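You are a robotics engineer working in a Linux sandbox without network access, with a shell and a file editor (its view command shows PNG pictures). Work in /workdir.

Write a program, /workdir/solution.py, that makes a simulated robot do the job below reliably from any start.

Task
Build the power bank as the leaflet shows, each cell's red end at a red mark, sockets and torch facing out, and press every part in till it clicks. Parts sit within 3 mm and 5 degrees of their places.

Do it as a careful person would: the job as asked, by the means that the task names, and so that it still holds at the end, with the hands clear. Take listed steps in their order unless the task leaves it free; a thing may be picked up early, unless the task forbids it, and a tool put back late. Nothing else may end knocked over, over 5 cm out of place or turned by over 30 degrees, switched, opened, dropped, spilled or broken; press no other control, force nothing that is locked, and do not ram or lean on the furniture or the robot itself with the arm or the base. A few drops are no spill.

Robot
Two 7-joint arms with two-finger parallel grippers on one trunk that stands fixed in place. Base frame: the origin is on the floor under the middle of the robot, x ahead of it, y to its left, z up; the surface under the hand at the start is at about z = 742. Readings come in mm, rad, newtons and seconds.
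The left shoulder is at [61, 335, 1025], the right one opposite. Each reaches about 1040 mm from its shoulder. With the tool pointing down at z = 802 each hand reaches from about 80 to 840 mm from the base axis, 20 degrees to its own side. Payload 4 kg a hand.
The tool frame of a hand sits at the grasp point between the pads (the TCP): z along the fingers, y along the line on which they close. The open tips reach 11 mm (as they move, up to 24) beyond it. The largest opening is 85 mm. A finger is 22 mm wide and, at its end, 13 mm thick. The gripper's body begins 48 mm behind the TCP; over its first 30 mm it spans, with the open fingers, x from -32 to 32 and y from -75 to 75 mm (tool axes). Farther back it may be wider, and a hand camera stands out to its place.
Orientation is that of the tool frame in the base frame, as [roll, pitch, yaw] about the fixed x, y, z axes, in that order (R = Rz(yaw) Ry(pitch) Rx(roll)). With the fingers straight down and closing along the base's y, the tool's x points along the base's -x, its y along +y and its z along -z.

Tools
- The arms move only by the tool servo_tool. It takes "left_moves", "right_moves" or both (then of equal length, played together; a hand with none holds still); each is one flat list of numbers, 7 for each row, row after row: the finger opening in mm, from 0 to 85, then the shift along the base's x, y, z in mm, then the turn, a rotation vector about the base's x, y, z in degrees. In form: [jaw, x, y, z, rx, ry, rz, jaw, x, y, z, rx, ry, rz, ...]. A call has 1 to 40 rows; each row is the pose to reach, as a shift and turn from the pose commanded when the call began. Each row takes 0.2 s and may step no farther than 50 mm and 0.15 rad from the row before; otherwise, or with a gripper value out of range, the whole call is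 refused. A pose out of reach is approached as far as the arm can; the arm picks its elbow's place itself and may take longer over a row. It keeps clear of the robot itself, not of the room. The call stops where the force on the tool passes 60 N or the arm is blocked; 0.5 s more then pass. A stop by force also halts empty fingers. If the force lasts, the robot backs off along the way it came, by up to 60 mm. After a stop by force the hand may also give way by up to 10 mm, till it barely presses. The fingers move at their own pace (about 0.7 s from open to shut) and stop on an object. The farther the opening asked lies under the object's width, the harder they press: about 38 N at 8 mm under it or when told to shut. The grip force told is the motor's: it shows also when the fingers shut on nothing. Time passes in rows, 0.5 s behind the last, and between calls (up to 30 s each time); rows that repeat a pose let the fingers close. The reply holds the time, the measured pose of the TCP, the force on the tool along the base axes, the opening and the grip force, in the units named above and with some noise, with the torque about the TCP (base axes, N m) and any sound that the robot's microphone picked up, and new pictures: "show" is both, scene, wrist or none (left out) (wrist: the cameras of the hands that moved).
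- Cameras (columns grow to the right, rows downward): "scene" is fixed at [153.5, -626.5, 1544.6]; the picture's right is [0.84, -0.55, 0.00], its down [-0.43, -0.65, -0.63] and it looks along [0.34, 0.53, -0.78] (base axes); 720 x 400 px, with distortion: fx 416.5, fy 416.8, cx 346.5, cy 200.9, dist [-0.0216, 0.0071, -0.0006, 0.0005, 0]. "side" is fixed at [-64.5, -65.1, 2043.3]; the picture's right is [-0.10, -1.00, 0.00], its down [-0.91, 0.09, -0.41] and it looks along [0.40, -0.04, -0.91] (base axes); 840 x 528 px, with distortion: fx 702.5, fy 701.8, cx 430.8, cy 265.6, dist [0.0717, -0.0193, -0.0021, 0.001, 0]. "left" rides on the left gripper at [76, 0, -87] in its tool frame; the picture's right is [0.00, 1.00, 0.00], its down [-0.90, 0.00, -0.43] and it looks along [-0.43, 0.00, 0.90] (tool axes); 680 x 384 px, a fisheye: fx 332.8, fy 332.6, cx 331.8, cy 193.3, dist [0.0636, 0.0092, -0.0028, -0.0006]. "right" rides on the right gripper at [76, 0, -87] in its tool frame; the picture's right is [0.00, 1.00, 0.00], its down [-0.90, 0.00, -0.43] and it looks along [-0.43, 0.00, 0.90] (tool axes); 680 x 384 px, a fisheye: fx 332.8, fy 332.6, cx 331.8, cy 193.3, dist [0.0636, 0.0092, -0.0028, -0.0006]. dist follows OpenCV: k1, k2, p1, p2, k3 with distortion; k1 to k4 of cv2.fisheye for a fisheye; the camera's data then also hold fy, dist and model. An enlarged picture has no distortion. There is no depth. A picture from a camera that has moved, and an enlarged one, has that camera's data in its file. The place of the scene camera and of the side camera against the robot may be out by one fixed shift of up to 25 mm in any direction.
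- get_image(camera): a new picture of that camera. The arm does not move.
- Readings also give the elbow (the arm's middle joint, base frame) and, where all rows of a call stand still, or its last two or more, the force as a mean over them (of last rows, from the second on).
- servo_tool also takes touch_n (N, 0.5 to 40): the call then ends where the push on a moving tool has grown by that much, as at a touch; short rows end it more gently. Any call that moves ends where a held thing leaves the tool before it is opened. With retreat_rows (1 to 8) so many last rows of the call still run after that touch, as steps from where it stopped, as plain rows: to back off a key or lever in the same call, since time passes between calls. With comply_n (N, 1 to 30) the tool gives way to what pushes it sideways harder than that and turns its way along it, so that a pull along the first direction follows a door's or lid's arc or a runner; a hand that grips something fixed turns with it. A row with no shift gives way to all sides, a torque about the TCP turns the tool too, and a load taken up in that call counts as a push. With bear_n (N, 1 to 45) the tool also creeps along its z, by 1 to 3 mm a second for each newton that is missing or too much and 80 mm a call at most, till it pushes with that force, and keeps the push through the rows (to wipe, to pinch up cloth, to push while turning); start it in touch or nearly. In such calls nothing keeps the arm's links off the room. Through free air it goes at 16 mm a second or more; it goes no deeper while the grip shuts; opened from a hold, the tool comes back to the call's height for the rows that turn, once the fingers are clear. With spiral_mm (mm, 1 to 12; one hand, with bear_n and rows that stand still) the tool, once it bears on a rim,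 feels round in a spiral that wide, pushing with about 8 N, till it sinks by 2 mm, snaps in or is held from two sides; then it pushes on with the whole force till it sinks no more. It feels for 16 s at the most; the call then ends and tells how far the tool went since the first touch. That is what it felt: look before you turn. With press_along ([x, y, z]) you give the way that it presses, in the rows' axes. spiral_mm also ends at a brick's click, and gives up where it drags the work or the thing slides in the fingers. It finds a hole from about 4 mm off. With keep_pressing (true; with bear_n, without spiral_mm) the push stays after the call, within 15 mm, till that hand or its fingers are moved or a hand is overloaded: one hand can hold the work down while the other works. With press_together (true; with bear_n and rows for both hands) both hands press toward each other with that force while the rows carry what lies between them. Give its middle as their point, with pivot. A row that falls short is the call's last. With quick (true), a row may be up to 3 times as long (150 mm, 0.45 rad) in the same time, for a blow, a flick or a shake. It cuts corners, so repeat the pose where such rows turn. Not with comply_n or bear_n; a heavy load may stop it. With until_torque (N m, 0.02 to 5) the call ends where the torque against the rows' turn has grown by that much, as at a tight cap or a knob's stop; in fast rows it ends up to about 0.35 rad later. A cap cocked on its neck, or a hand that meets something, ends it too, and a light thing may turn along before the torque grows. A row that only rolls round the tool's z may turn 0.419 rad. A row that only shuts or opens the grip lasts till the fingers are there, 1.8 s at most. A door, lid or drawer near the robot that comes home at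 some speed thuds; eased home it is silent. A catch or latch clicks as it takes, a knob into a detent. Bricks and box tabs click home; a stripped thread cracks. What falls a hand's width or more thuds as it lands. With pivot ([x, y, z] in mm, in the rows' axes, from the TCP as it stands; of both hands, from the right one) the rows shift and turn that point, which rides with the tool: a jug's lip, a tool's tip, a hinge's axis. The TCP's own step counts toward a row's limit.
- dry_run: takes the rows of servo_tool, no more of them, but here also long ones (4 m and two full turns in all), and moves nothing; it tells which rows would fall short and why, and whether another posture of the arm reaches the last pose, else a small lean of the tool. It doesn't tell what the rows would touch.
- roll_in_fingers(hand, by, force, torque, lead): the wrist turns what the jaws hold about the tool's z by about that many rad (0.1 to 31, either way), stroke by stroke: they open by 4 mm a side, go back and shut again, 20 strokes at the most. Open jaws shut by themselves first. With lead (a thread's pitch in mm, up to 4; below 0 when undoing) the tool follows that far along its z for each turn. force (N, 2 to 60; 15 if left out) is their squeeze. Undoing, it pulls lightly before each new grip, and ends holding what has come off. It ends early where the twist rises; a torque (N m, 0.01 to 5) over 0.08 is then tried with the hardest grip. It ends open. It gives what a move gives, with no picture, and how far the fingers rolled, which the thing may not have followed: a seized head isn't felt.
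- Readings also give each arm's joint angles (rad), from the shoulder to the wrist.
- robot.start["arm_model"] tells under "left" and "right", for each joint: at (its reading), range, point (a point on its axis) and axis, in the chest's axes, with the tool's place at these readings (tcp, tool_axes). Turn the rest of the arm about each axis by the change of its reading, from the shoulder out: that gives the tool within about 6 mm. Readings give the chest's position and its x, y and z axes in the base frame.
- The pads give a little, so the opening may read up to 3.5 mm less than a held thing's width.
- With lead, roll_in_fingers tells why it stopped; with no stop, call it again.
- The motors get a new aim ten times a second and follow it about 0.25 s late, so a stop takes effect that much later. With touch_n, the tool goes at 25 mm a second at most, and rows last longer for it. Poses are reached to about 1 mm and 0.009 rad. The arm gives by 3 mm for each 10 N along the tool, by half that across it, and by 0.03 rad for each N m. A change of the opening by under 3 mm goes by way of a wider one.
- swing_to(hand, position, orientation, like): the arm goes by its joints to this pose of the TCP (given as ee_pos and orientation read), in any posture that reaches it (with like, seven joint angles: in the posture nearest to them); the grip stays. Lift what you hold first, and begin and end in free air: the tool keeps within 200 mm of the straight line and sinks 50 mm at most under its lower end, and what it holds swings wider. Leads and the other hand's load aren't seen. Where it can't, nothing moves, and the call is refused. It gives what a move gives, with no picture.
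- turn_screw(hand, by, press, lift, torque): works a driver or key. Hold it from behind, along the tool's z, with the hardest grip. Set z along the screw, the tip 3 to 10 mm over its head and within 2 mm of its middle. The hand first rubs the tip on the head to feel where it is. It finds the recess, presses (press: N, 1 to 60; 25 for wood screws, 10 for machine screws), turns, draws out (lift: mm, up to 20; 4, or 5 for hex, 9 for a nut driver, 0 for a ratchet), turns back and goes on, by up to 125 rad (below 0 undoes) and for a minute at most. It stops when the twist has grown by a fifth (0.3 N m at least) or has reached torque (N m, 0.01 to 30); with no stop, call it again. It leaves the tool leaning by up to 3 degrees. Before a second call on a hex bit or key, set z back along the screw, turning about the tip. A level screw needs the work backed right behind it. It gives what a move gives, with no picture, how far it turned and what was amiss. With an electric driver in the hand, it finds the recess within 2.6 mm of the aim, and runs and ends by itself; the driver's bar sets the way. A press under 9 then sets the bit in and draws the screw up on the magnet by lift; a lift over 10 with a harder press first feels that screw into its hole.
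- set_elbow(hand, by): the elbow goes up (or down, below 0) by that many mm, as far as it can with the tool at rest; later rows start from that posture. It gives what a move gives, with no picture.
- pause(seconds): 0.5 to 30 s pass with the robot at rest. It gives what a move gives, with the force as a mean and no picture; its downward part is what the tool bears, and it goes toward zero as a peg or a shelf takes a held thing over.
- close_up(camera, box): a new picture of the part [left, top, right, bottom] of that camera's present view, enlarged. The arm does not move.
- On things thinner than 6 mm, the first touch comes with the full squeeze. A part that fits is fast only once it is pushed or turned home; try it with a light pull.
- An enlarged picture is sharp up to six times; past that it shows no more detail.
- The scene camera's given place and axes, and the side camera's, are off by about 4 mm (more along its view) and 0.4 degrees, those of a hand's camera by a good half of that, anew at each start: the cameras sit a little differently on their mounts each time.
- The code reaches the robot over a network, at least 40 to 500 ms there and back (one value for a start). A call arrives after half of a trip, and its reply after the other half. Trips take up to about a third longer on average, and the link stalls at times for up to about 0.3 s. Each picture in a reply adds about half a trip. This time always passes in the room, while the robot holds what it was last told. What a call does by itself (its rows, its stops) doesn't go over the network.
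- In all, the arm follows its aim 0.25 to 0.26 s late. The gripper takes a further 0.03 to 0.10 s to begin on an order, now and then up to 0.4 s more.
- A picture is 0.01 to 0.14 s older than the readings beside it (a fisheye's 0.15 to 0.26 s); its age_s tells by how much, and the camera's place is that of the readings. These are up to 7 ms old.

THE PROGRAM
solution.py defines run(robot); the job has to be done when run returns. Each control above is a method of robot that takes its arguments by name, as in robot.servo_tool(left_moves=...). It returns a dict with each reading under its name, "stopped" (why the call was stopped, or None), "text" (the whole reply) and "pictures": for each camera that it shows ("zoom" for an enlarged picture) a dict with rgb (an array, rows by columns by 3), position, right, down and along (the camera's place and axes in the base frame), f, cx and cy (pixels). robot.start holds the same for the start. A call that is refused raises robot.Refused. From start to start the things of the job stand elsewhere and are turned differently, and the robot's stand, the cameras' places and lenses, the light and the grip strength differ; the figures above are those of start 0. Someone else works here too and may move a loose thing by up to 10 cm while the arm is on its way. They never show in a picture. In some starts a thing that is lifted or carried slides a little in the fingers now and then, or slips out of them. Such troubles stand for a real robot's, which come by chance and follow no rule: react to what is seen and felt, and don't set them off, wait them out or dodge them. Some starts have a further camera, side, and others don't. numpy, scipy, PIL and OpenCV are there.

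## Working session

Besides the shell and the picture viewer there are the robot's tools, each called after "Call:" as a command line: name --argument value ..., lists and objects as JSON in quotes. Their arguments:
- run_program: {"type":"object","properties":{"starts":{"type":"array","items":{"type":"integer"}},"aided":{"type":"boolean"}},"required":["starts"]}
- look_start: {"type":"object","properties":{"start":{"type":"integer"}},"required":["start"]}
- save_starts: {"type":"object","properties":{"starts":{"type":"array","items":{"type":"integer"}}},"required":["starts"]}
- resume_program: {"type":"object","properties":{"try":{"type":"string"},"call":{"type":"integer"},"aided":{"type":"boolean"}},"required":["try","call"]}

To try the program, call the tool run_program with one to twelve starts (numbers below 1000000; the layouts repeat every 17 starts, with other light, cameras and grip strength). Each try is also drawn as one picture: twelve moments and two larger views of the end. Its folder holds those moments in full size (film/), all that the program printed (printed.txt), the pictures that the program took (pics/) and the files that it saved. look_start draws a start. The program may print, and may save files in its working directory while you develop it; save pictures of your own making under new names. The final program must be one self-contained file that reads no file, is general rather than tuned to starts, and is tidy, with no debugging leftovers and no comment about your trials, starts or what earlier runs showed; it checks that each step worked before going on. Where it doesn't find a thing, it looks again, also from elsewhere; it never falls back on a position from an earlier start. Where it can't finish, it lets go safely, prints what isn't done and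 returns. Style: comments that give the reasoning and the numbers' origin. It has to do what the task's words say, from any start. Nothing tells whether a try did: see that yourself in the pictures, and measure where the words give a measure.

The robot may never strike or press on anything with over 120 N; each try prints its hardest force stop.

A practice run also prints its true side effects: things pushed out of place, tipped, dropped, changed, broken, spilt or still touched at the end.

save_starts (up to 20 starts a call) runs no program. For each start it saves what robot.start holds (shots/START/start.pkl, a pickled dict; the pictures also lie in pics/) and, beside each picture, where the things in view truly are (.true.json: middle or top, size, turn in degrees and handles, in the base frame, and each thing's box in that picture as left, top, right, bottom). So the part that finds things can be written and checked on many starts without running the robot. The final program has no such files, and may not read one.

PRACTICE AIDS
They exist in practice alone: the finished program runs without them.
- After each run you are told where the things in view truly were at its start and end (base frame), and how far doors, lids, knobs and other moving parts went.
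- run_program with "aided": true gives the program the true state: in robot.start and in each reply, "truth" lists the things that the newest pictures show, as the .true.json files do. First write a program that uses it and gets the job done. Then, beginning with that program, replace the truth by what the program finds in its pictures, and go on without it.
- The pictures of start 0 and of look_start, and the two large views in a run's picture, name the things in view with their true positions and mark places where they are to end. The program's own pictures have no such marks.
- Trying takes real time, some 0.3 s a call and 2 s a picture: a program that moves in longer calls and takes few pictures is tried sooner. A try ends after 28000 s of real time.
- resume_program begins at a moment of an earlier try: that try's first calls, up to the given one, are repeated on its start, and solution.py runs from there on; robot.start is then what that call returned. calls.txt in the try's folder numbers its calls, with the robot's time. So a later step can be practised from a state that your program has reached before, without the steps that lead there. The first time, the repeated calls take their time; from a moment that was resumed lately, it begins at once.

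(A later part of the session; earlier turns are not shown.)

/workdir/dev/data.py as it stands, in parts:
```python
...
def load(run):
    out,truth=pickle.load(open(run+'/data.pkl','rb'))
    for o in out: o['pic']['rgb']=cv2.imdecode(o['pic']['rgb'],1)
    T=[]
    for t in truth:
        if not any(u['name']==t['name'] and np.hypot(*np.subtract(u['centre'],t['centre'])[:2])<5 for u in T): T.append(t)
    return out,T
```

```bash
cd /workdir && cat src/50* src/60* dev/hooks.py
```

```text
# ---------------------------------------------------------------- arms
UPPER_ARM, FOREARM, HAND = 421, 314, 310  # link lengths, as in robot.start['arm_model']
PARKING = {'left': 360, 'right': -450}  # y; a wall stands left of the table


class Trouble(Exception):
    """A step went wrong; it is taken up again from a fresh look."""


def backed(T, distance):
    """The tool pose drawn back along the fingers."""
    return T @ pose((0, 0, -distance))


class Arm:
    """One arm with its gripper and its hand camera."""

    def __init__(self, robot, side):
        self.robot, self.side, self.reply = robot, side, robot.start
        self.sign = 1 if side == 'right' else -1
        self.shoulder = np.add(robot.start['arm_model'][side]['point'][1], robot.start['chest position'])
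        self.aim = self.tool  # the commanded pose, from which rows count
        self.jaw, self.width = 85, 0  # the opening asked for; that of the load
        self.load = None  # what the fingers hold: (kind, its pose in the tool frame)
        self.clicks = 0  # snaps heard, less the pops of parts that came loose again
        self.lens, self.gain = robot.start['pictures'][side], 1.0
        axes = Rotation.from_matrix(np.transpose([self.lens[key] for key in ('right', 'down', 'along')]))
        self.mount = inverse(self.tool) @ pose(self.lens['position'], axes.as_rotvec(degrees=True))

    def read(self, name):
        return np.array(self.reply[f'{self.side}_{name}'])

    @property
    def tool(self):
        return pose(self.read('ee_pos'), Rotation.from_euler('xyz', self.read('orientation')).as_rotvec(degrees=True))

    @property
    def joints(self):
        return np.degrees(self.read('joint angles'))

    def call(self, control, **arguments):
        self.reply = getattr(self.robot, control)(**arguments)
        heard = str(self.reply.get('heard'))
        self.clicks += heard.count('snap') - heard.count('pop')

    # The wrist's roll counts from the line from shoulder to wrist. Its joint
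    # is in the middle at 180 degrees and ends near 5 and 355.

    def wrist(self, T):
        return apply(T, (0, 0, -HAND)) - self.shoulder

    def bearing(self, T):
        return np.degrees(np.arctan2(*self.wrist(T)[1::-1]))

    def unfold(self, T):
        """A tool pose as x, y, z, lean about x and y, and roll."""
        axis = np.cross((0, 0, -1), T[:3, 2])
        lean = unit(axis) * np.degrees(np.arcsin(norm(axis)))
        return np.r_[T[:3, 3], lean[:2], (yaw_of(pose(turn=-lean) @ T @ DOWN) - self.bearing(T)) % 360]

    def fold(self, numbers):
        T = pose(numbers[:3], (*numbers[3:5], 0)) @ DOWN
        return T @ pose(turn=(0, 0, -self.bearing(T) - numbers[5]))

    def cramped(self, T):
        """By about how many mm the wrist is too near the shoulder: the elbow's
        range ends at 243 mm, and an upright upper arm is a singular posture."""
        wrist = self.wrist(T)
        span = norm(wrist)
        opposite = np.clip((UPPER_ARM ** 2 + span ** 2 - FOREARM ** 2) / (2 * UPPER_ARM * span), -1, 1)
        slope = np.degrees(np.arcsin(wrist[2] / span) + np.arccos(opposite))
        return max(0, 256 - span, 4 * (slope - 80))

    def strain(self, T):
        """0 for a pose that the arm takes with ease; it grows toward the limits."""
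        stretched = max(0, norm(self.wrist(T)) - (UPPER_ARM + FOREARM - 20))
        rolled = max(0, abs(self.unfold(T)[5] - 180) - 145)
        other = PARKING['left' if self.side == 'right' else 'right']
        across = max(0, self.sign * (T[1, 3] - other) + 190)
        return self.cramped(T) + stretched + rolled ** 2 / 40 + across

    def eased(self, T, centre):
        """The pose leaned about a point, just enough for the wrist to be comfortable."""
        outward = np.cross((0, 0, 1), unit(self.wrist(T) * (1, 1, 0)))
        poses = [pose(centre, outward * lean) @ pose(-np.asarray(centre)) @ T for lean in range(-18, 19, 3)]
        return min(poses, key=lambda P: self.strain(P) + 0.1 * norm(turn_of(P @ inverse(T))))

    def play(self, poses, **options):
        """Runs through the poses, one to a row. False if the robot stopped on the way."""
        for first in range(0, len(poses), 40):
            chunk = poses[first:first + 40]
            rows = [[self.jaw, *(T - self.aim)[:3, 3], *turn_of(T @ inverse(self.aim))] for T in chunk]
            self.call('servo_tool', **{f'{self.side}_moves': np.ravel(rows).tolist()}, **options)
            self.aim = self.tool if self.reply['stopped'] else chunk[-1]
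            if self.load and self.read('opening') < self.width - 4:
                self.load = None
                raise Trouble('the part slipped out of the fingers')
            if self.reply['stopped']:
                return False
        return True

    def go(self, *goals, intrusion=lambda T: 0, too_low=lambda T: 0):
        """Moves through free air from goal to goal and comes to rest. Between them it
        gives way to its own shoulder, to what stands at the back and to what is below."""
        here = self.unfold(self.aim)
        joint = self.sign * self.joints[6] + 180
        here[5] = joint + wrap(here[5] - joint)
        poses = []
        for goal in goals:
            there = self.unfold(goal)
            if abs(wrap(there[5] - here[5])) < 12:  # not a full turn for a small correction
                there[5] = here[5] + wrap(there[5] - here[5])
            allowed = {f: max(0, f(self.fold(here)), f(goal)) for f in (self.cramped, intrusion, too_low)}

            def between(t):
                numbers = here + (there - here) * (1 - np.cos(np.pi * t)) / 2
                for f in (intrusion, self.cramped, self.cramped, self.cramped, too_low):
                    T = self.fold(numbers)
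                    way = (-1, 0, 0) if f is intrusion else (0, 0, 1) if f is too_low else self.wrist(T) * (1, 1, 0)
                    numbers[:3] += unit(np.array(way)) * max(0, f(T) - allowed[f])
                return self.fold(numbers)

            # The robot allows 50 mm and 8.6 degrees a row. A load goes slowly,
            # so that it does not fly or roll far if it is lost.
            count, pace = 2, 20 if self.load else 40
            while True:
                line = [between(i / count) for i in range(count + 1)]
                over = max(max(norm((b - a)[:3, 3]) / pace, norm(turn_of(b @ inverse(a))) / 8)
                           for a, b in zip(line, line[1:]))
                if over <= 1:
                    break
                count = int(count * over) + 1
            poses, here = poses + line[1:], there
        if not self.play(poses + poses[-1:] * 2):
            raise Trouble(f'the {self.side} arm was stopped on its way')
        if norm((self.tool - self.aim)[:3, 3]) > 10 or norm(turn_of(self.tool @ inverse(self.aim))) > 3:
            self.aim = self.tool
            raise Trouble(f'the {self.side} arm did not reach its goal')

    def feel(self, goal, force, pace):
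        """Creeps to the goal by pace mm a row. True if the push grew by that force first."""
        shift, turn = (goal - self.aim)[:3, 3], turn_of(goal @ inverse(self.aim))
        count = int(max(norm(shift) / pace, norm(turn))) + 1
        start = pose(turn=turn_of(self.aim))
        return not self.play([pose(self.aim[:3, 3] + shift * t, turn * t) @ start
                              for t in np.arange(1, count + 1) / count], touch_n=force)

    def settle(self, goal, within):
        """Every move ends about half a millimetre off, each time anew. So the
        move is repeated till the hand happens to be near enough."""
        for _ in range(12):
            miss = (self.tool - goal)[:3, 3]
            if norm(miss * (1, 1, 0.5)) < within:
                return
            self.aim = pose(0.3 * (self.tool - self.aim)[:3, 3]) @ self.aim
            self.play([raised(goal, 0.6), goal, goal])

    def grip(self, jaw):
        self.jaw = jaw
        self.play([self.aim] * 2)

    def tidy(self):
        """Brings the elbow back to the top, where the roll has its full range."""
        for _ in range(3):
            sideways = np.cross((0, 0, 1), unit(self.wrist(self.aim) * (1, 1, 0)))
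            if abs((self.read('elbow') - self.shoulder) @ sideways) > 70:
                self.call('set_elbow', hand=self.side, by=100)

    def park(self):
        """Waits high at its own side of the table."""
        goal = flat(460, PARKING[self.side], 980, 90 * self.sign) @ DOWN
        if norm((self.aim - goal)[:3, 3]) > 20:
            self.go(raised(self.aim, max(0, 880 - self.aim[2, 3])), goal)

    def wake(self):
        """Takes the elbow-up posture from which all later moves are planned."""
        if min(self.joints[[1, 5]]) < 0:
            goal = flat(520, -335 * self.sign, 1000, 90 * self.sign) @ DOWN
            like = np.radians([0, 25, 0, 85, 0, 70, -90])
            self.call('swing_to', hand=self.side, position=goal[:3, 3].tolist(), like=like.tolist(),
                      orientation=Rotation.from_matrix(goal[:3, :3]).as_euler('xyz').tolist())
            self.aim = self.tool
        self.park()
        self.tidy()

    def camera(self, data, tool):
        """A picture taken at that tool pose. Its place comes from the tool's
        reading and the mount, which is steadier than the place that it tells."""
        bodies = [(gripper(self.read('opening')), tool)]
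        if self.load:
            bodies.append((SHAPES[self.load[0]], tool @ self.load[1]))
        picture = Picture(data, tool @ self.mount, bodies, self.gain)
        self.gain = picture.gain
        return picture

    def look(self, points=None, margin=8):
        """The whole view, or a close-up of the points with a margin in mm."""
        for _ in range(3):
            tool = self.tool
            if points is None:
                data = self.robot.get_image(camera=self.side)['pictures'][self.side]
            else:
                wide = Picture(self.lens, tool @ self.mount, [], 1)
                pixels, size = wide.project(points), np.array(self.lens['rgb'].shape[1::-1])
                low, high = np.clip(pixels.min(0), 0, size), np.clip(pixels.max(0), 0, size)
                half = np.maximum((high - low) / 2 + margin * self.lens['f'] / norm(points.mean(0) - wide.eye), 50)
                box = np.r_[np.maximum((low + high) / 2 - half, 0), np.minimum((low + high) / 2 + half, size)]
                data = self.robot.close_up(camera=self.side, box=box.astype(int).tolist())['pictures']['zoom']
            self.call('pause', seconds=0.5)
            if norm((self.tool - tool)[:3, 3]) < 0.25:  # else the arm was still creeping
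                break
        return self.camera(data, tool)

    def calibrate(self, solids, T, views):
        """Fits the camera's mount to (tool pose, picture) views of one shape
        that lies level. Gives the shape's pose and the worst view's match."""
        first = self.mount
        spread = np.array([10, 10, 10, 1, 1, 1, 30, 30, 0.02, 0.05, 0.05, 10])
        for reach in (7, 3, 1.5, 1.2):
            rows = []
            for tool, picture in views:
                picture.place = tool @ self.mount
                points, across, found, clear = picture.edges(solids, T, reach)
                rows.append((np.hstack([-lever(points, across, picture.place), lever(points, across, T)]), found, clear))
            off = inverse(first) @ self.mount
            step = solve(*map(np.concatenate, zip(*rows)), np.r_[off[:3, 3], turn_of(off), np.zeros(6)], spread, reach)
            self.mount, T = self.mount @ pose(step[:3], step[3:6]), T @ pose(step[6:9], step[9:])
        return T, min(np.mean((clear > 0.3) & (abs(found - levers @ step) < 0.6)) for levers, found, clear in rows)


# ---------------------------------------------------------------- the table
# The leaflet's steps: each part with its seat in the bottom shell's frame.
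BAYS = [(x, y) for x in (-35.5, 35.5) for y in (-11, 11)]
STEPS = ([('cell', (x, y, 2.7)) for x, y in BAYS] + [('grey deck', (0, 0, 12))]
         + [('cell', (x, y, 24.8)) for x, y in BAYS]
         + [('white deck', (0, 0, 34)), ('board', (0, 0, 48)), ('socket block', (-59, 0, 48)),
            ('torch', (60, 0, 48)), ('display', (18, 0, 53)), ('top shell', (0, 0, 48)),
            ('button', (-30, 0, 64))])
CROSS_WALL = 17  # height of the wall across the bottom shell's middle
MATCH = 0.42  # a part in its place matches by about 0.9, one that is 10 mm off by under 0.4


class Thing:
    """A loose part."""

    def __init__(self, kind, T):
        self.kind, self.pose = kind, T
        self.failed = []  # the grasps that did not work on it

    @property
    def surface(self):
        return apply(self.pose, surface_of(self.kind))

    def near(self, other):
        """Whether it may be in the way of fingers at the other."""
        return norm(self.surface[::7, None] - other.surface[::7], axis=-1).min() < 25

    def covers(self, point, margin=0):
        return (abs(apply(inverse(self.pose), point)[:2]) < bounds(SHAPES[self.kind])[1][:2] + margin).all()


@functools.cache
def surface_of(kind):
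    points, colours = top_view(SHAPES[kind], 1.5)
    return points[colours != 'none']


def upright(kind, T, up=(0, 0, 1), ahead=(1, 0, 0)):
    """Of the poses in which a round part looks the same, the one with its z
    nearest to up (a cell) or its x nearest to ahead (the button)."""
    if kind == 'cell':
        y, z = np.dot(up, T[:3, 1:3])
        axis = (0, 0, bounds(SHAPES[kind])[1][2] / 2)
        return T @ pose(axis, (np.degrees(np.arctan2(-y, z)), 0, 0)) @ inverse(pose(axis))
    if kind == 'button':
        x, y = np.dot(ahead, T[:3, :2])
        return T @ flat(0, 0, 0, np.degrees(np.arctan2(y, x)))
    return T


def freedom(kind, height):
    """How far a lying part may be from a guess. A cell may lie on the tray's ribs."""
    return (6, 6, max(height, 4), 0.01, 5, 10) if kind == 'cell' else (6, 6, height, 0.7, 0.7, 10)


class Table:
    """What is known of the table: its height, the mat, the loose parts and the
    power bank as far as it is built."""

    def __init__(self):
        self.level = 742.0  # the mat's top: as the task states it, till it is felt
        self.x, self.y = np.meshgrid(np.arange(150, 800, 4.0), np.arange(-600, 600, 4.0))
        self.mat = np.zeros(self.x.shape, bool)
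        self.back = self.left = 800.0  # x of the mat's far edge, y of its left one
        self.loose = []
        self.built = []  # (kind, seat) of the parts that are in
        self.stack, self.base = SHAPES['bottom shell'], None  # its shape and its pose

    def of_kind(self, kind):
        return [thing for thing in self.loose if thing.kind == kind]

    def missing(self, kind):
        return sum(k == kind for k, _ in STEPS[len(self.built):]) - len(self.of_kind(kind))

    @property
    def height(self):
        return bounds(self.stack)[1][2]

    def with_part(self, kind, seat):
        """The stack's shape with that part in. A deck hides all but the outer walls."""
        part = [(colour, low + seat, high + seat, rod) for colour, low, high, rod in SHAPES[kind]]
        covers = bounds(part)[1][1] > 25
        return part + [(colour, low, high, rod) for colour, low, high, rod in self.stack
                       if not covers or max(high[1], -low[1]) > 25 or high[2] > seat[2] + 12]

    def obstacles(self, but):
        """Points on the tops of all things but one."""
        points, colours = top_view(self.stack, 3)
        tops = points[colours != 'none']
        walls = tops[(abs(tops[:, 0]) > 70) | (abs(tops[:, 1]) > 22)]
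        return np.vstack([apply(self.base, np.vstack([tops, *(walls * (1, 1, k / 6) for k in range(1, 6))]))]
                         + [thing.surface for thing in self.loose if thing is not but])

    def skyline(self, points):
        """The height above which those points are clear of everything: of loose
        things, of which the grey deck is the highest, and of a ramp up to the stack."""
        outside = np.maximum(abs(apply(inverse(self.base), points)[:, :2]) - (74, 26), 0)
        return self.level + np.maximum(28, self.height - 0.7 * np.maximum(norm(outside, axis=1) - 25, 0))

    def intrusion(self, T):
        """By how many mm the hand may reach into the leaflet, which stands
        just behind the mat and leans back by 30 degrees."""
        hand = apply(T, [(x, side * y, z) for side in (-1, 1) for x, y, z in
                         ((102, 25, -80), (32, 75, -48), (-32, 75, -48), (12, 40, 20), (-12, 40, 20))])
        return max(0, (hand[:, 0] - self.back - 0.55 * (hand[:, 2] - self.level)).max())

    def note_mat(self, picture):
        mat = (seen_from_above(picture, 'mat', self.x, self.y, self.level)[0] > 0.5).astype(np.uint8)
        self.mat |= cv2.morphologyEx(mat, cv2.MORPH_OPEN, np.ones((9, 9))) > 0  # not the leaflet's red prints
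        if self.mat.any():
            self.back, self.left = self.x[self.mat].max(), self.y[self.mat].max()

    def free_spot(self, radius, near):
        """A point on the mat with that much room around it."""
        taken = np.zeros(self.mat.shape, bool)
        cells = np.rint((self.obstacles(None)[:, :2] - (self.x[0, 0], self.y[0, 0])) / 4).astype(int)
        taken[tuple(np.clip(cells[:, ::-1], 0, np.array(taken.shape) - 1).T)] = True
        room = 4 * cv2.distanceTransform((self.mat & ~taken).astype(np.uint8), cv2.DIST_L2, 5)
        cost = np.hypot(self.x - near[0], self.y - near[1]) + 50 * np.maximum(0, radius - room)
        return self.x.flat[cost.argmin()], self.y.flat[cost.argmin()], self.level

    def measure(self, thing, pictures):
        """Fits a thing's pose to the pictures. False if the first does not show it there."""
        solids = SHAPES[thing.kind]
        T, match = fit(solids, thing.pose, pictures[:1], freedom(thing.kind, 1))
        if match < MATCH:
            return False
        if len(pictures) > 1:
            T = fit(solids, T, pictures, freedom(thing.kind, 1), (2.5, 1.2))[0]
        thing.pose = self.resting(thing.kind, T, pictures[0].eye)
        return True

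    def resting(self, kind, T, eye):
        """The pose moved along the line of sight, if need be, out of the
        table, whose bare top is 2 mm under the mat's."""
        T = upright(kind, T)
        sight = eye - T[:3, 3]
        return pose(sight / sight[2] * max(0, self.level - 2.5 - T[2, 3])) @ T

    def identify(self, arm, solids, guess, spread):
        """Tests a guess on a close-up, both ways round. Gives the pose, or None."""
        picture = arm.look(apply(guess, corners(solids)), margin=14)
        T, match = max((fit(solids, guess @ flat(0, 0, 0, turn), [picture], spread, (7, 4, 2, 1.2))
                        for turn in (0, 180)), key=lambda result: result[1])
        return T if match > MATCH else None

    def area(self, picture):
        """The part of the table that a picture shows well."""
        x, y, z = picture.eye
        half = z - self.level
        return max(x - half, 170), max(y - half, -560), min(x + half, self.back + 70), min(y + half, 560)

    def in_view(self, picture, solids, T):
        points, colours = top_view(solids, 4)
        pixels = picture.project(apply(T, points[colours != 'none']))
        return (picture.read(picture.clear, pixels[None]) * picture.inside(pixels)).mean() > 0.7

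    def spot_stack(self, arm, height=1):
        """Looks for the power bank in what the hand camera sees now."""
        picture = arm.look()
        self.note_mat(picture)
        for _, guess in candidates(self.stack, picture, self.level, self.area(picture))[:2]:
            if self.in_view(picture, self.stack, guess):
                T = self.identify(arm, self.stack, guess, (6, 6, height, 0.1, 0.1, 10))
                if T is not None:
                    self.base = flat(*T[:2, 3], self.level, yaw_of(T))
                    return True
        return False

    def explained(self, kind, point):
        """Whether what looks like a part at that point is a known thing, or some of it."""
        local = apply(inverse(self.base), point)
        return (abs(local[:2]) < (74, 26)).all() or any(thing.covers(point) for thing in self.loose)

    def scan(self, arm, kinds):
        """Adds the missing parts of those kinds that the hand camera sees now."""
        picture = arm.look()
        self.note_mat(picture)
        for kind in kinds:
            solids, misses = SHAPES[kind], 0
            for _, guess in candidates(solids, picture, self.level, self.area(picture)) if self.missing(kind) else ():
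                if not self.missing(kind) or misses == 2:
                    break
                if self.explained(kind, guess[:3, 3]) or not self.in_view(picture, solids, guess):
                    continue
                T = self.identify(arm, solids, guess, freedom(kind, 1.5))
                if T is None:
                    misses += 1
                elif not self.explained(kind, T[:3, 3]):
                    self.loose.append(Thing(kind, self.resting(kind, T, picture.eye)))


# ======== development only
import pickle as _pk, time as _tm, traceback as _tb
np.set_printoptions(precision=2, suppress=True, linewidth=200)
_L = open('trace.txt', 'w'); _FITS = []; _S = dict(n=0, clock=0, pics=0, job=None)
def _log(*a):
    _L.write(f"[{_S['n']} {_S['clock']:.0f}] " + ' '.join(str(x) for x in a) + '\n'); _L.flush()
def _p(T): return f"{T[:3,3]} y{yaw_of(T):.1f} t{np.degrees(np.arccos(np.clip(abs(T[2,2]),0,1))):.1f}"
def _name(solids):
    return next((k for k, v in SHAPES.items() if v is solids), 'stack')
class _Rec:
    def __init__(s, robot):
        s._r = robot; s.start = robot.start; s.Refused = robot.Refused; s.log = []
    def __getattr__(s, n):
        f = getattr(s._r, n)
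        def call(**k):
            r = f(**k); _S['n'] += 1; _S['clock'] = r.get('clock', _S['clock'])
            for p in (r.get('pictures') or {}).values(): p['call'] = _S['n']
            if r.get('truth'): _S['truth'] = r['truth']
            s.log.append((n, k, {a: b for a, b in r.items() if a not in ('pictures', 'text')}))
            if r.get('heard'): _log('   HEARD', r['heard'])
            if r.get('stopped') and 'as much as was asked' not in r['stopped']: _log('   STOPPED', r['stopped'])
            return r
        return call
_fit = fit
def fit(solids, guess, pictures, spread, *a, **k):
    T, m = _fit(solids, guess, pictures, spread, *a, **k); d = inverse(guess) @ T
    _log('   fit', _name(solids), f'm{m:.2f}', _p(T), 'd', d[:3, 3], turn_of(d), 'pic', [p.data.get('call') for p in pictures])
    _FITS.append(dict(name=_name(solids), solids=solids, guess=guess, T=T, m=m, spread=spread, around=k.get('around', ()), pics=[({a: b for a, b in p.data.items() if a != 'rgb'}, p.place, p.hidden_by, p.gain) for p in pictures]))
    return T, m
def _wrap(cls, name, before=None, after=None):
    f = getattr(cls, name, None)
    if f is None: return
    def g(self, *a, **k):
        if before: before(self, *a, **k)
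        try: r = f(self, *a, **k)
        except Trouble as e:
            if not getattr(e, 'told', 0): _log('TROUBLE in', name, e); e.told = 1
            raise
        if after: after(self, r, *a, **k)
        return r
    setattr(cls, name, g)
_wrap(Job, 'install', lambda s, kind, seat: _log('=====', kind, seat, 'due', s.clicks_due))
for _n in 'pick carry place verify recover put_down find find_stack press_home let_go mend'.split():
    _wrap(Job, _n, lambda s, *a, _n=_n, **k: _log(_n), (lambda s, r, *a, **k: _log('  left', r)) if _n == 'press_home' else None)
_wrap(Job, 'plan', after=lambda s, g, *a, **k: _log('  plan', g[1].side, np.array(g[2], float).round(1), _p(g[0].pose), 'ov', round(overlap(g[0].pose @ holding(g[0].kind, g[2]), opening_for(g[0].kind, g[2]), s.table.obstacles(g[0])), 1), 'tool', g[1].unfold(g[0].pose @ holding(g[0].kind, g[2]))[3:].round()))
_wrap(Job, 'feel_level', after=lambda s, r: _log('level', s.table.level))
_wrap(Job, 'prepare', after=lambda s, r: _log('stock', s.table.back, [(t.kind, *t.pose[:3, 3].round().astype(int).tolist()) for t in s.table.loose]))
_wrap(Arm, 'calibrate', after=lambda s, r, *a: _log('mount', s.side, s.mount[:3, 3], _p(r[0]), f'{r[1]:.2f}'))
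_wrap(Arm, 'feel', after=lambda s, r, goal, force, pace: _log('   feel', force, 'touch' if r else 'free', 'tool-goal', (s.tool - goal)[:3, 3], 'z', round(s.tool[2, 3], 2), 'F', s.read('force')))
_wrap(Arm, 'settle', lambda s, *a, **k: _S.update(n0=_S['n']), lambda s, r, goal, within: _log('   settle', within, 'n', _S['n'] - _S['n0'], (s.tool - goal)[:3, 3], turn_of(s.tool @ inverse(goal))))
_wrap(Arm, 'grip', after=lambda s, r, jaw: _log('   grip', round(jaw), s.read('opening'), 'F', s.read('force')))
_wrap(Arm, 'go', after=lambda s, r, *a, **k: (norm((s.tool - s.aim)[:3, 3]) > 3 or abs(s.joints[6]) > 165 or norm(s.read('force')) > 5) and _log('   go', s.side, (s.tool - s.aim)[:3, 3], s.joints.round(), 'F', s.read('force')))
_wrap(Arm, 'tidy', lambda s: _S.update(q=s.joints, n1=_S['n'], e=s.read('elbow')), lambda s, r: _S['n'] > _S['n1'] and _log('   tidy', _S['n'] - _S['n1'], _S['q'].round(), s.joints.round(), _S['e'].round()))
_run = run
def run(robot):
    robot = _Rec(robot); t0 = _tm.time(); c0 = _tm.process_time()
    try: _run(robot)
    except Exception:
        _log(_tb.format_exc()); print(_tb.format_exc()[-600:])
    finally:
        _log('real', round(_tm.time() - t0), 'cpu', round(_tm.process_time() - c0)); _pk.dump((robot.log, _FITS), open('log.pkl', 'wb'))
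```

```bash
cd /workdir && for d in runs/018_*; do echo "== $d $(tail -1 $d/trace.txt)"; grep -E "TROUBLE|HEARD|STOPPED" $d/trace.txt | cut -c1-170; done
```

```text
== runs/018_start105 [809 1524] real 1432 cpu 134
[563 1069]    STOPPED stopped in row 27 (right hand): the held thing left the tool; the commanded pose is now the measured one
[563 1069] TROUBLE in go the part slipped out of the fingers
== runs/018_start128 [715 1309] real 1260 cpu 111
[708 1294]    STOPPED stopped in row 15 (right hand): the held thing left the tool; the commanded pose is now the measured one
[708 1294] TROUBLE in go the part slipped out of the fingers
== runs/018_start132 [735 1499] real 1348 cpu 114
== runs/018_start133 [760 1436] real 1382 cpu 153
[481 926]    STOPPED stopped in row 16 (right hand): the held thing left the tool; the commanded pose is now the measured one
[481 926] TROUBLE in go the part slipped out of the fingers
[532 1012] TROUBLE in pick the torch is not where it was
== runs/018_start134 [719 1406] real 1356 cpu 145
== runs/018_start135 [684 1197] real 1260 cpu 151
[209 397] TROUBLE in pick the socket block is not where it was
[409 743]    STOPPED stopped in row 15 (right hand): the held thing left the tool; the commanded pose is now the measured one
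[409 743] TROUBLE in go the part slipped out of the fingers
[674 1168] TROUBLE in go the right arm did not reach its goal
== runs/018_start136 [755 1441] real 1351 cpu 119
== runs/018_start137 [793 1351] real 1341 cpu 118
== runs/018_start138 [746 1266] real 1252 cpu 114
[434 750] TROUBLE in pick the socket block is not where it was
== runs/018_start139 [740 1406] real 1357 cpu 113
[140 295]    STOPPED stopped in row 9 (right hand): the held thing left the tool; the commanded pose is now the measured one
[140 295] TROUBLE in go the part slipped out of the fingers
[686 1297] TROUBLE in go the part slipped out of the fingers
== runs/018_start140 [751 1444] real 1407 cpu 127
== runs/018_start141 [774 1476] real 1393 cpu 116
```

```bash
cd /workdir && cat dev/slips.py dev/show.py; python3 dev/slips.py '018*'
```

```text
import pickle,numpy as np,glob,sys
for run in sorted(sum([glob.glob('/workdir/runs/'+a) for a in sys.argv[1:]],[])):
    log,F=pickle.load(open(run+'/log.pkl','rb'));t0=None;tr=open(run+'/trace.txt').read().split('\n')
    for i,(n,k,r) in enumerate(log):
        if n!='servo_tool': continue
        s='left' if 'left_moves' in k else 'right';m=np.reshape(k[s+'_moves'],(-1,7))
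        if len(m)==2 and abs(m).max()<1e-6: t0=r['clock'];p0=np.array(r[s+'_ee_pos']);w=r[s+'_opening'];i0=i
        if r.get('stopped') and 'left the tool' in r['stopped']:
            kind=[l for l in tr if '=====' in l and int(l[1:].split()[0])<=i][-1].split('===== ')[1].split(' (')[0]
            print(run[-12:],i+1,kind,'w',w,'calls',i-i0,f"t {r['clock']-t0:.1f}",r['stopped'][8:18],len(m),'moved',(np.array(r[s+'_ee_pos'])-p0).round(),'op',r[s+'_opening'],r.get('heard'))
"""show.py run call [call...] : overlays of the fits that used these pictures"""
import sys;sys.path[:0]=['/workdir/dev']
from lib import *
@functools.cache
def picfile(run,call):
    log=pickle.load(open(run+'/log.pkl','rb'))[0];k=sum(n in('get_image','close_up') for n,_,_ in log[:call])
    return sorted([f for f in glob.glob(f'{run}/pics/*.png') if '/000_' not in f],key=lambda f:int(os.path.basename(f).split('_')[0]))[k-1]
def getfit(run,f,i=0):
    d,place,hid,gain=f['pics'][i];d=dict(d);d['rgb']=cv2.imread(picfile(run,d['call']))[...,::-1].copy()
    hid=[(SHAPES[f['name']] if f['name'] in SHAPES and len(s)==len(SHAPES[f['name']]) and s[0][0]!='hand' else s,T) for s,T in hid]
    return Picture(d,place,hid,gain)
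def fits(run): return pickle.load(open(run+'/log.pkl','rb'))[1]
if __name__=='__main__':
    ims=[]
    for a in sys.argv[1:]:
        if not a[0].isdigit() or '_' in a: run=glob.glob('/workdir/runs/'+a)[0];F=fits(run);continue
        c,_,j=a.partition('.');c=int(c);fs=[f for f in F if f['pics'][0][0]['call']==c]
        if not fs: ims.append(cv2.imread(picfile(run,c))[...,::-1]);continue
        f=fs[int(j)] if j else max(fs,key=lambda f:f['m']);p=getfit(run,f);s=SHAPES.get(f['name'],f['solids'])
        im=overlay(p,[(s,f['T']),*f['around']]);cv2.putText(im,f"{a} {f['name']} {f['m']:.2f}",(5,22),0,.7,(255,255,255),2);ims.append(im)
    mont(ims,min(len(ims),3 if len(ims)>4 else 2),size=680 if len(ims)<=2 else 520 if len(ims)<=4 else 450)
018_start105 563 display w 20.7 calls 2 t 7.9 in row 27  40 moved [-18.  45.  39.] op 0.2 None
018_start128 708 cell w 18.4 calls 2 t 5.2 in row 15  24 moved [ -61. -126.   40.] op 0.0 None
018_start133 481 board w 15.9 calls 2 t 5.5 in row 16  19 moved [  30. -170.   40.] op 0.0 None
018_start135 409 button w 14.9 calls 2 t 4.9 in row 15  21 moved [  52. -144.   40.] op 0.0 None
018_start139 140 board w 15.9 calls 2 t 4.2 in row 9 ( 21 moved [-2. 46. 39.] op 0.0 None
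```

```bash
cd /workdir && awk -F'[][ ]' '$2>=196 && $2<=225' runs/018_start135/trace.txt | cut -c1-170; echo; awk -F'[][ ]' '$2>=400 && $2<=440' runs/018_start135/trace.txt | cut -c1-170; echo;  awk -F'[][ ]' '$2>=668 && $2<=680' runs/018_start135/trace.txt | cut -c1-200; echo; awk -F'[][ ]' '$2>=424 && $2<=445' runs/018_start138/trace.txt | cut -c1-170
```

```text
[200 366]    settle 0.3 n 12 [-0.02 -0.29 -0.23] [0.21 0.1  0.04]
[200 366] put_down
[202 371]    feel 3 touch tool-goal [-0.39 -0.99  6.28] z 770.5 F [-0.4 -0.5  0.8]
[202 371] let_go
[203 372]    grip 23 22.9 F [0.9 0.5 0.5]
[204 374] ===== socket block ( 1
[204 374] pick
[204 374]   plan right [ 0. 90.  0.  6.  0.  0.  0.  0.] [ 396.11 -439.06  741.15] y177.8 t0.1 ov 0.0 tool [  0.   0. 285.]
[209 397]    fit socket block m0.37 [ 395.52 -439.23  741.21] y177.7 t0.1 d [0.58 0.19 0.06] [ 0.07 -0.01 -0.06] pic [208]
[209 397] TROUBLE in pick the socket block is not where it was
[209 397] recover
[215 403]    fit socket block m0.97 [ 385.78 -438.44  739.92] y-2.2 t0.5 d [ 1.78 -0.44 -1.28] [-0.32 -0.33 -2.22] pic [214]
[215 403]    fit socket block m0.08 [ 385.8  -438.44  740.05] y177.7 t0.3 d [-1.8   0.44 -1.15] [ 0.34  0.03 -2.32] pic [214]
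[215 403] ===== torch ( 2
[215 403] pick
[215 403]   plan right [ 0. 90.  0.  6.  0.  0.  0.  0.] [ 428.15 -316.57  741.39] y109.0 t0.3 ov 0.0 tool [  0.   0. 197.]
[218 409]    fit torch m0.98 [ 428.33 -316.16  741.07] y109.1 t0.3 d [ 0.33 -0.3  -0.32] [ 0.22 -0.01  0.13] pic [217]
[218 409]   plan right [ 0. 90.  0.  6.  0.  0.  0.  0.] [ 428.33 -316.16  741.07] y109.1 t0.3 ov 0.0 tool [  0.   0. 197.]
[220 413]    feel 5 free tool-goal [-1.08 -0.91 -0.17] z 797.5 F [-0.5  0.2  0.1]
[223 417]    settle 1.2 n 3 [-0.18 -0.11 -0.37] [ 0.2  -0.35 -0.12]
[225 418]    fit torch m0.96 [ 428.21 -315.87  740.76] y109.1 t0.3 d [ 0.31  0.01 -0.31] [ 0.04  0.06 -0.05] pic [224]
[225 418]    fit torch m0.98 [ 428.   -316.12  739.9 ] y109.4 t0.6 d [-0.17  0.28 -0.86] [0.32 0.05 0.3 ] pic [224, 217]
[225 418]    settle 1 n 0 [-0.16 -0.47  0.9 ] [ 0.42 -0.66 -0.37]

[400 730]    feel 5 free tool-goal [0.91 0.28 0.3 ] z 798.1 F [0.1 0.  0.3]
[400 730]    settle 1.2 n 0 [0.91 0.28 0.3 ] [ 0.23 -0.16 -0.18]
[404 733]    fit button m1.00 [404.65  40.8  743.4 ] y-0.0 t0.3 d [ 0.82 -2.15  0.19] [ 0.   -0.01  0.  ] pic [403]
[404 733]    fit button m0.92 [404.36  42.71 740.91] y-0.0 t0.4 d [-0.29  1.92 -2.48] [-0.06  0.01 -0.  ] pic [403, 395]
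[405 734]    settle 1 n 1 [-0.43 -0.15 -0.71] [ 0.29 -0.16 -0.18]
[406 737]    feel 4 free tool-goal [-0.59 -0.28  0.49] z 768.0 F [-0.6 -0.6 -0.2]
[407 738]    grip 0 14.9 F [-0.1  0.2  0.7]
[409 743]    STOPPED stopped in row 15 (right hand): the held thing left the tool; the commanded pose is now the measured one
[409 743] TROUBLE in go the part slipped out of the fingers
[409 743] recover
[410 745]    go right [-1.1  2.9 -0.1] [  29.   34.   -2.  101.    1.   44. -106.] F [ 0.5 -0.2  0.5]
[413 748] ===== board ( 10
[413 748] pick
[413 748]   plan right [  0. 180.   0.   6.   0.   0.   0.   0.] [ 530.   -147.37  741.29] y-74.9 t0.3 ov 0.0 tool [ 0. -0. 82.]
[416 751]    fit board m0.86 [ 529.66 -148.05  741.26] y-74.9 t0.2 d [ 0.57 -0.51 -0.03] [-0.15 -0.06 -0.01] pic [415]
[416 751]    fit torch m0.83 [ 585.05 -152.66  739.19] y-30.0 t0.1 d [-0.2  -2.13 -0.01] [ 0.  -0.   0.3] pic [415]
[416 751]   plan right [  0. 180.   0.   6.   0.   0.   0.   0.] [ 529.66 -148.05  741.26] y-74.9 t0.2 ov 0.0 tool [-0. -0. 82.]
[418 756]    feel 5 free tool-goal [-0.78  2.74 -0.83] z 796.0 F [-0.3  0.8  0.4]
[421 760]    settle 1.2 n 3 [ 0.12  0.14 -0.03] [ 0.17 -0.16  0.38]
[423 761]    fit board m0.92 [ 530.46 -148.04  741.3 ] y-74.9 t0.3 d [0.19 0.77 0.03] [-0.13 -0.13 -0.04] pic [422]
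[423 761]    fit board m0.83 [ 529.97 -147.92  740.49] y-74.3 t0.6 d [-0.25 -0.44 -0.81] [-0.49  0.68  0.66] pic [422, 415]
[423 761]    settle 1 n 0 [-0.75  0.41  0.69] [-0.2  -0.9  -0.23]
[424 764]    feel 4 free tool-goal [-0.28  0.56  0.09] z 768.3 F [-0.3  0.   0.2]
[425 766]    grip 0 16.0 F [-0.4 -0.3  3.1]
[429 773]    fit board m0.90 [ 374.85 -267.9   782.08] y-114.6 t0.8 d [-0.06  0.59  0.78] [ 0.02 -0.88 -0.55] pic [428]
[433 779]    settle 0.3 n 4 [0.06 0.23 0.04] [ 0.09 -0.08  0.18]
[433 779] put_down
[435 784]    feel 3 touch tool-goal [-0.27  0.38  6.17] z 769.4 F [-0.9  0.2  1.7]
[435 784] let_go
[436 785]    grip 23 22.8 F [-0.8 -0.1 -0.8]
[437 786] ===== socket block ( 11
[437 786] pick
[437 786]   plan right [ 0. 90.  0.  6.  0.  0.  0.  0.] [ 497.67 -216.72  739.54] y38.2 t0.3 ov 0.0 tool [  0.   0. 113.]
[440 792]    fit top shell m0.02 [ 530.34 -320.29  740.62] y-99.3 t0.5 d [-1.12 -0.23 -0.  ] [-0.02 -0.06  0.78] pic [439]
[440 792]    fit socket block m0.99 [ 498.02 -217.68  739.77] y38.0 t0.6 d [-0.32 -0.98  0.24] [ 0.29 -0.01 -0.2 ] pic [439]
[440 792]   plan right [ 0. 90.  0.  6.  0.  0.  0.  0.] [ 498.02 -217.68  739.77] y38.0 t0.6 ov 0.0 tool [  0.   1. 114.]

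[668 1156]    feel 5 free tool-goal [ 0.04 -0.49 -0.3 ] z 801.5 F [-0.5 -0.4  0. ]
[668 1156]    settle 1.2 n 0 [ 0.04 -0.49 -0.3 ] [-0.21 -0.17  0.1 ]
[670 1157]    fit cell m0.99 [399.01  82.46 744.06] y177.8 t0.9 d [-0.46  0.77 -0.66] [ 0.    0.36 -0.01] pic [669]
[670 1157]    fit cell m0.71 [398.61  82.48 744.61] y177.8 t1.2 d [ 0.42 -0.01  0.55] [ 0.   -0.31  0.01] pic [669, 665]
[670 1157]    settle 1 n 0 [ 0.18  0.37 -0.09] [-0.21 -0.24  0.09]
[671 1160]    feel 4 free tool-goal [-1.33  0.14 -1.59] z 772.1 F [-0.6 -0.1  0.6]
[672 1162]    grip 0 18.5 F [0.9 1.3 1. ]
[674 1168] TROUBLE in go the right arm did not reach its goal
[674 1168] recover
[674 1168] put_down
[676 1176]    feel 3 touch tool-goal [ 1.35 -1.15  6.  ] z 772.6 F [-0.7 -0.4  1.2]
[676 1176] let_go
[677 1177]    grip 26 26.1 F [ 0.6  0.3 -0.2]

[424 734] ===== socket block ( 11
[424 734] pick
[424 734]   plan right [ 0. 90.  0.  6.  0.  0.  0.  0.] [ 474.24 -372.02  740.05] y14.3 t0.1 ov 0.0 tool [  0.  -0. 109.]
[427 742]    tidy 2 [ 34.  33.  48. 112. -33.  49. -44.] [ 17.  28.  22. 112. -15.  43. -61.] [ 258. -205. 1374.]
[429 743]    fit top shell m0.03 [ 514.03 -299.63  741.99] y13.7 t0.2 d [ 0.15 -0.26  0.  ] [-0.02  0.    0.07] pic [428]
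[429 743]    fit socket block m0.99 [ 474.51 -372.95  740.25] y14.4 t0.3 d [ 0.03 -0.97  0.2 ] [ 0.27 -0.02  0.1 ] pic [428]
[429 743]   plan right [ 0. 90.  0.  6.  0.  0.  0.  0.] [ 474.51 -372.95  740.25] y14.4 t0.3 ov 0.0 tool [  0.  -0. 110.]
[431 748]    feel 5 free tool-goal [-1.25  1.26 -0.95] z 795.9 F [ 0.4 -0.5 -0.1]
[432 749]    settle 1.2 n 1 [-0.25  0.96 -0.75] [ 0.09  0.07 -0.01]
[434 750]    fit socket block m0.00 [ 474.51 -372.95  740.25] y14.4 t0.3 d [0. 0. 0.] [ 0. -0.  0.] pic [433]
[434 750] TROUBLE in pick the socket block is not where it was
[434 750] recover
[440 757]    fit socket block m0.98 [ 407.02 -444.75  740.57] y-15.9 t0.2 d [-1.75 -1.07 -1.13] [-0.22  0.03 -5.91] pic [439]
[440 757]    fit socket block m0.06 [ 407.19 -444.78  740.66] y164.2 t0.2 d [ 1.57  1.07 -1.04] [ 0.23 -0.03 -5.76] pic [439]
[440 757] ===== torch ( 12
[440 757] pick
[440 757]   plan right [ 1.2 90.   0.   3.   0.   0.   0.   0. ] [ 505.93 -240.21  739.79] y-40.9 t0.4 ov 0.1 tool [-0.  0. 37.]
[443 764]    tidy 2 [  34.   35.   34.  101.  -24.   51. -120.] [  24.   33.   18.  101.  -12.   48. -131.] [ 268. -194. 1365.]
[445 765]    fit top shell m0.00 [ 513.68 -298.83  741.99] y13.6 t0.2 d [0.   0.59 0.  ] [-0.    0.   -0.03] pic [444]
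[445 765]    fit torch m1.00 [ 505.54 -241.13  739.8 ] y-41.2 t0.3 d [ 0.31 -0.95  0.  ] [ 0.12 -0.   -0.26] pic [444]
[445 765]   plan right [  1.5 270.    0.    6.   -5.    0.    0.    0. ] [ 505.54 -241.13  739.8 ] y-41.2 t0.3 ov 0.0 tool [ -4.   3. 215.]
```

```bash
cd /workdir && python3 - <<'E'
import pickle
log,F=pickle.load(open('runs/018_start135/log.pkl','rb'))
for i in range(406,416): print(i+1,log[i][0],log[i][2].get('right_ee_pos'),[ (t['name'],t['centre'],t['tilt']) for t in log[i][2].get('truth',[]) if 'button' in t['name']])
E
python3 dev/show.py 018_start135 403 411 412 2>&1 | tail -3; awk -F'[][ ]' '$2>=680 && $2<=700' runs/018_start139/trace.txt | cut -c1-170; grep -n "button" runs/018_start135/trace.txt | tail -12 | cut -c1-150
```

```text
407 servo_tool [403.8, 42.6, 768.0] []
408 servo_tool [403.6, 43.9, 779.7] []
409 servo_tool [456.1, -101.3, 807.5] []
410 servo_tool [455.0, -98.4, 837.4] []
411 servo_tool [454.9, -99.0, 940.5] []
412 get_image None []
413 pause [454.8, -99.0, 940.3] []
414 servo_tool [510.8, -82.0, 859.1] []
415 close_up None []
416 pause [510.8, -82.0, 859.3] []
[682 1281]    fit button m0.99 [290.22  54.5  743.55] y0.0 t0.2 d [-1.44 -0.06 -0.04] [-0.01 -0.01 -0.  ] pic [681]
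[682 1281]    fit button m1.00 [291.58  54.52 741.95] y0.0 t0.2 d [ 1.37  0.02 -1.6 ] [ 0.05 -0.01 -0.  ] pic [681, 675]
[682 1281]    settle 1 n 0 [ 0.08 -0.03  0.65] [-0.29  0.03 -0.09]
[683 1284]    feel 4 free tool-goal [-0.75 -1.43 -0.05] z 768.5 F [-0.3  0.5  0.3]
[684 1286]    grip 0 14.8 F [-0.1  0.8 -1. ]
[686 1297] TROUBLE in go the part slipped out of the fingers
[686 1297] recover
[689 1302]    tidy 1 [ 80.  23.  57. 109. -22.  60. -49.] [ 61.  17.  30. 109. -10.  56. -62.] [  95. -167. 1412.]
[695 1307]    fit button m0.98 [357.65 -94.06 742.19] y10.0 t0.1 d [-0.32  0.24  0.59] [-0.05 -0.05  0.  ] pic [694]
[695 1307]    fit button m0.98 [357.65 -94.06 742.19] y-170.0 t0.1 d [ 0.32 -0.24  0.59] [0.05 0.05 0.  ] pic [694]
[695 1307] ===== white deck ( 20
[695 1307] pick
[695 1307]   plan right [0. 0. 0. 6. 0. 0. 0. 0.] [568.26  26.94 740.57] y-91.6 t0.6 ov 0.0 tool [  0.  -0. 233.]
[698 1316]    fit white deck m0.98 [567.98  28.48 740.59] y-91.8 t0.1 d [-1.54 -0.32  0.  ] [-0.21 -0.36 -0.18] pic [697]
[698 1316]   plan right [0. 0. 0. 6. 0. 0. 0. 0.] [567.98  28.48 740.59] y-91.8 t0.1 ov 0.0 tool [  0.  -0. 233.]
[700 1321]    feel 5 free tool-goal [ 1.19 -0.07  0.68] z 794.1 F [ 0.   0.1 -0.1]
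50:[79 162]    fit button m0.94 [ 366.98 -150.76  741.72] y-150.0 t0.1 d [ 0.95 -0.4   0.52] [-0.    0.07  0.  ] pic [78]
51:[79 162]    fit button m0.94 [ 366.98 -150.76  741.72] y30.0 t0.1 d [-0.95  0.4   0.52] [ 0.   -0.07  0.  ] pic [78]
106:[169 315] stock 666.0 [('white deck', 612, -33, 740), ('board', 354, -4, 741), ('cell', 401, 84, 744), ('cell', 469, 32, 739), ('cell', 483, 121, 
171:[271 495] ===== button ( 4
175:[275 504]    fit button m0.99 [ 367.91 -151.45  742.  ] y-0.0 t0.1 d [ 0.93 -0.69  0.28] [-0.04 -0.02 -0.  ] pic [274]
179:[280 511]    fit button m1.00 [ 368.88 -152.41  742.78] y0.0 t0.1 d [ 0.97 -0.97  0.77] [-0.03  0.01  0.  ] pic [279]
180:[280 511]    fit button m0.70 [ 368.04 -151.53  742.05] y-0.0 t0.1 d [-0.84  0.89 -0.73] [-0.01 -0.   -0.  ] pic [279, 274]
184:[287 524]    fit button m0.92 [406.81  38.68 782.22] y-69.8 t0.6 d [1.48 0.4  0.96] [-0.01  0.82 -0.  ] pic [286]
264:[391 698] ===== button ( 9
268:[396 712]    fit button m0.98 [403.82  42.95 743.2 ] y-0.0 t0.3 d [-1.75  2.66  0.17] [ 0.04 -0.03 -0.  ] pic [395]
273:[404 733]    fit button m1.00 [404.65  40.8  743.4 ] y-0.0 t0.3 d [ 0.82 -2.15  0.19] [ 0.   -0.01  0.  ] pic [403]
274:[404 733]    fit button m0.92 [404.36  42.71 740.91] y-0.0 t0.4 d [-0.29  1.92 -2.48] [-0.06  0.01 -0.  ] pic [403, 395]
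```

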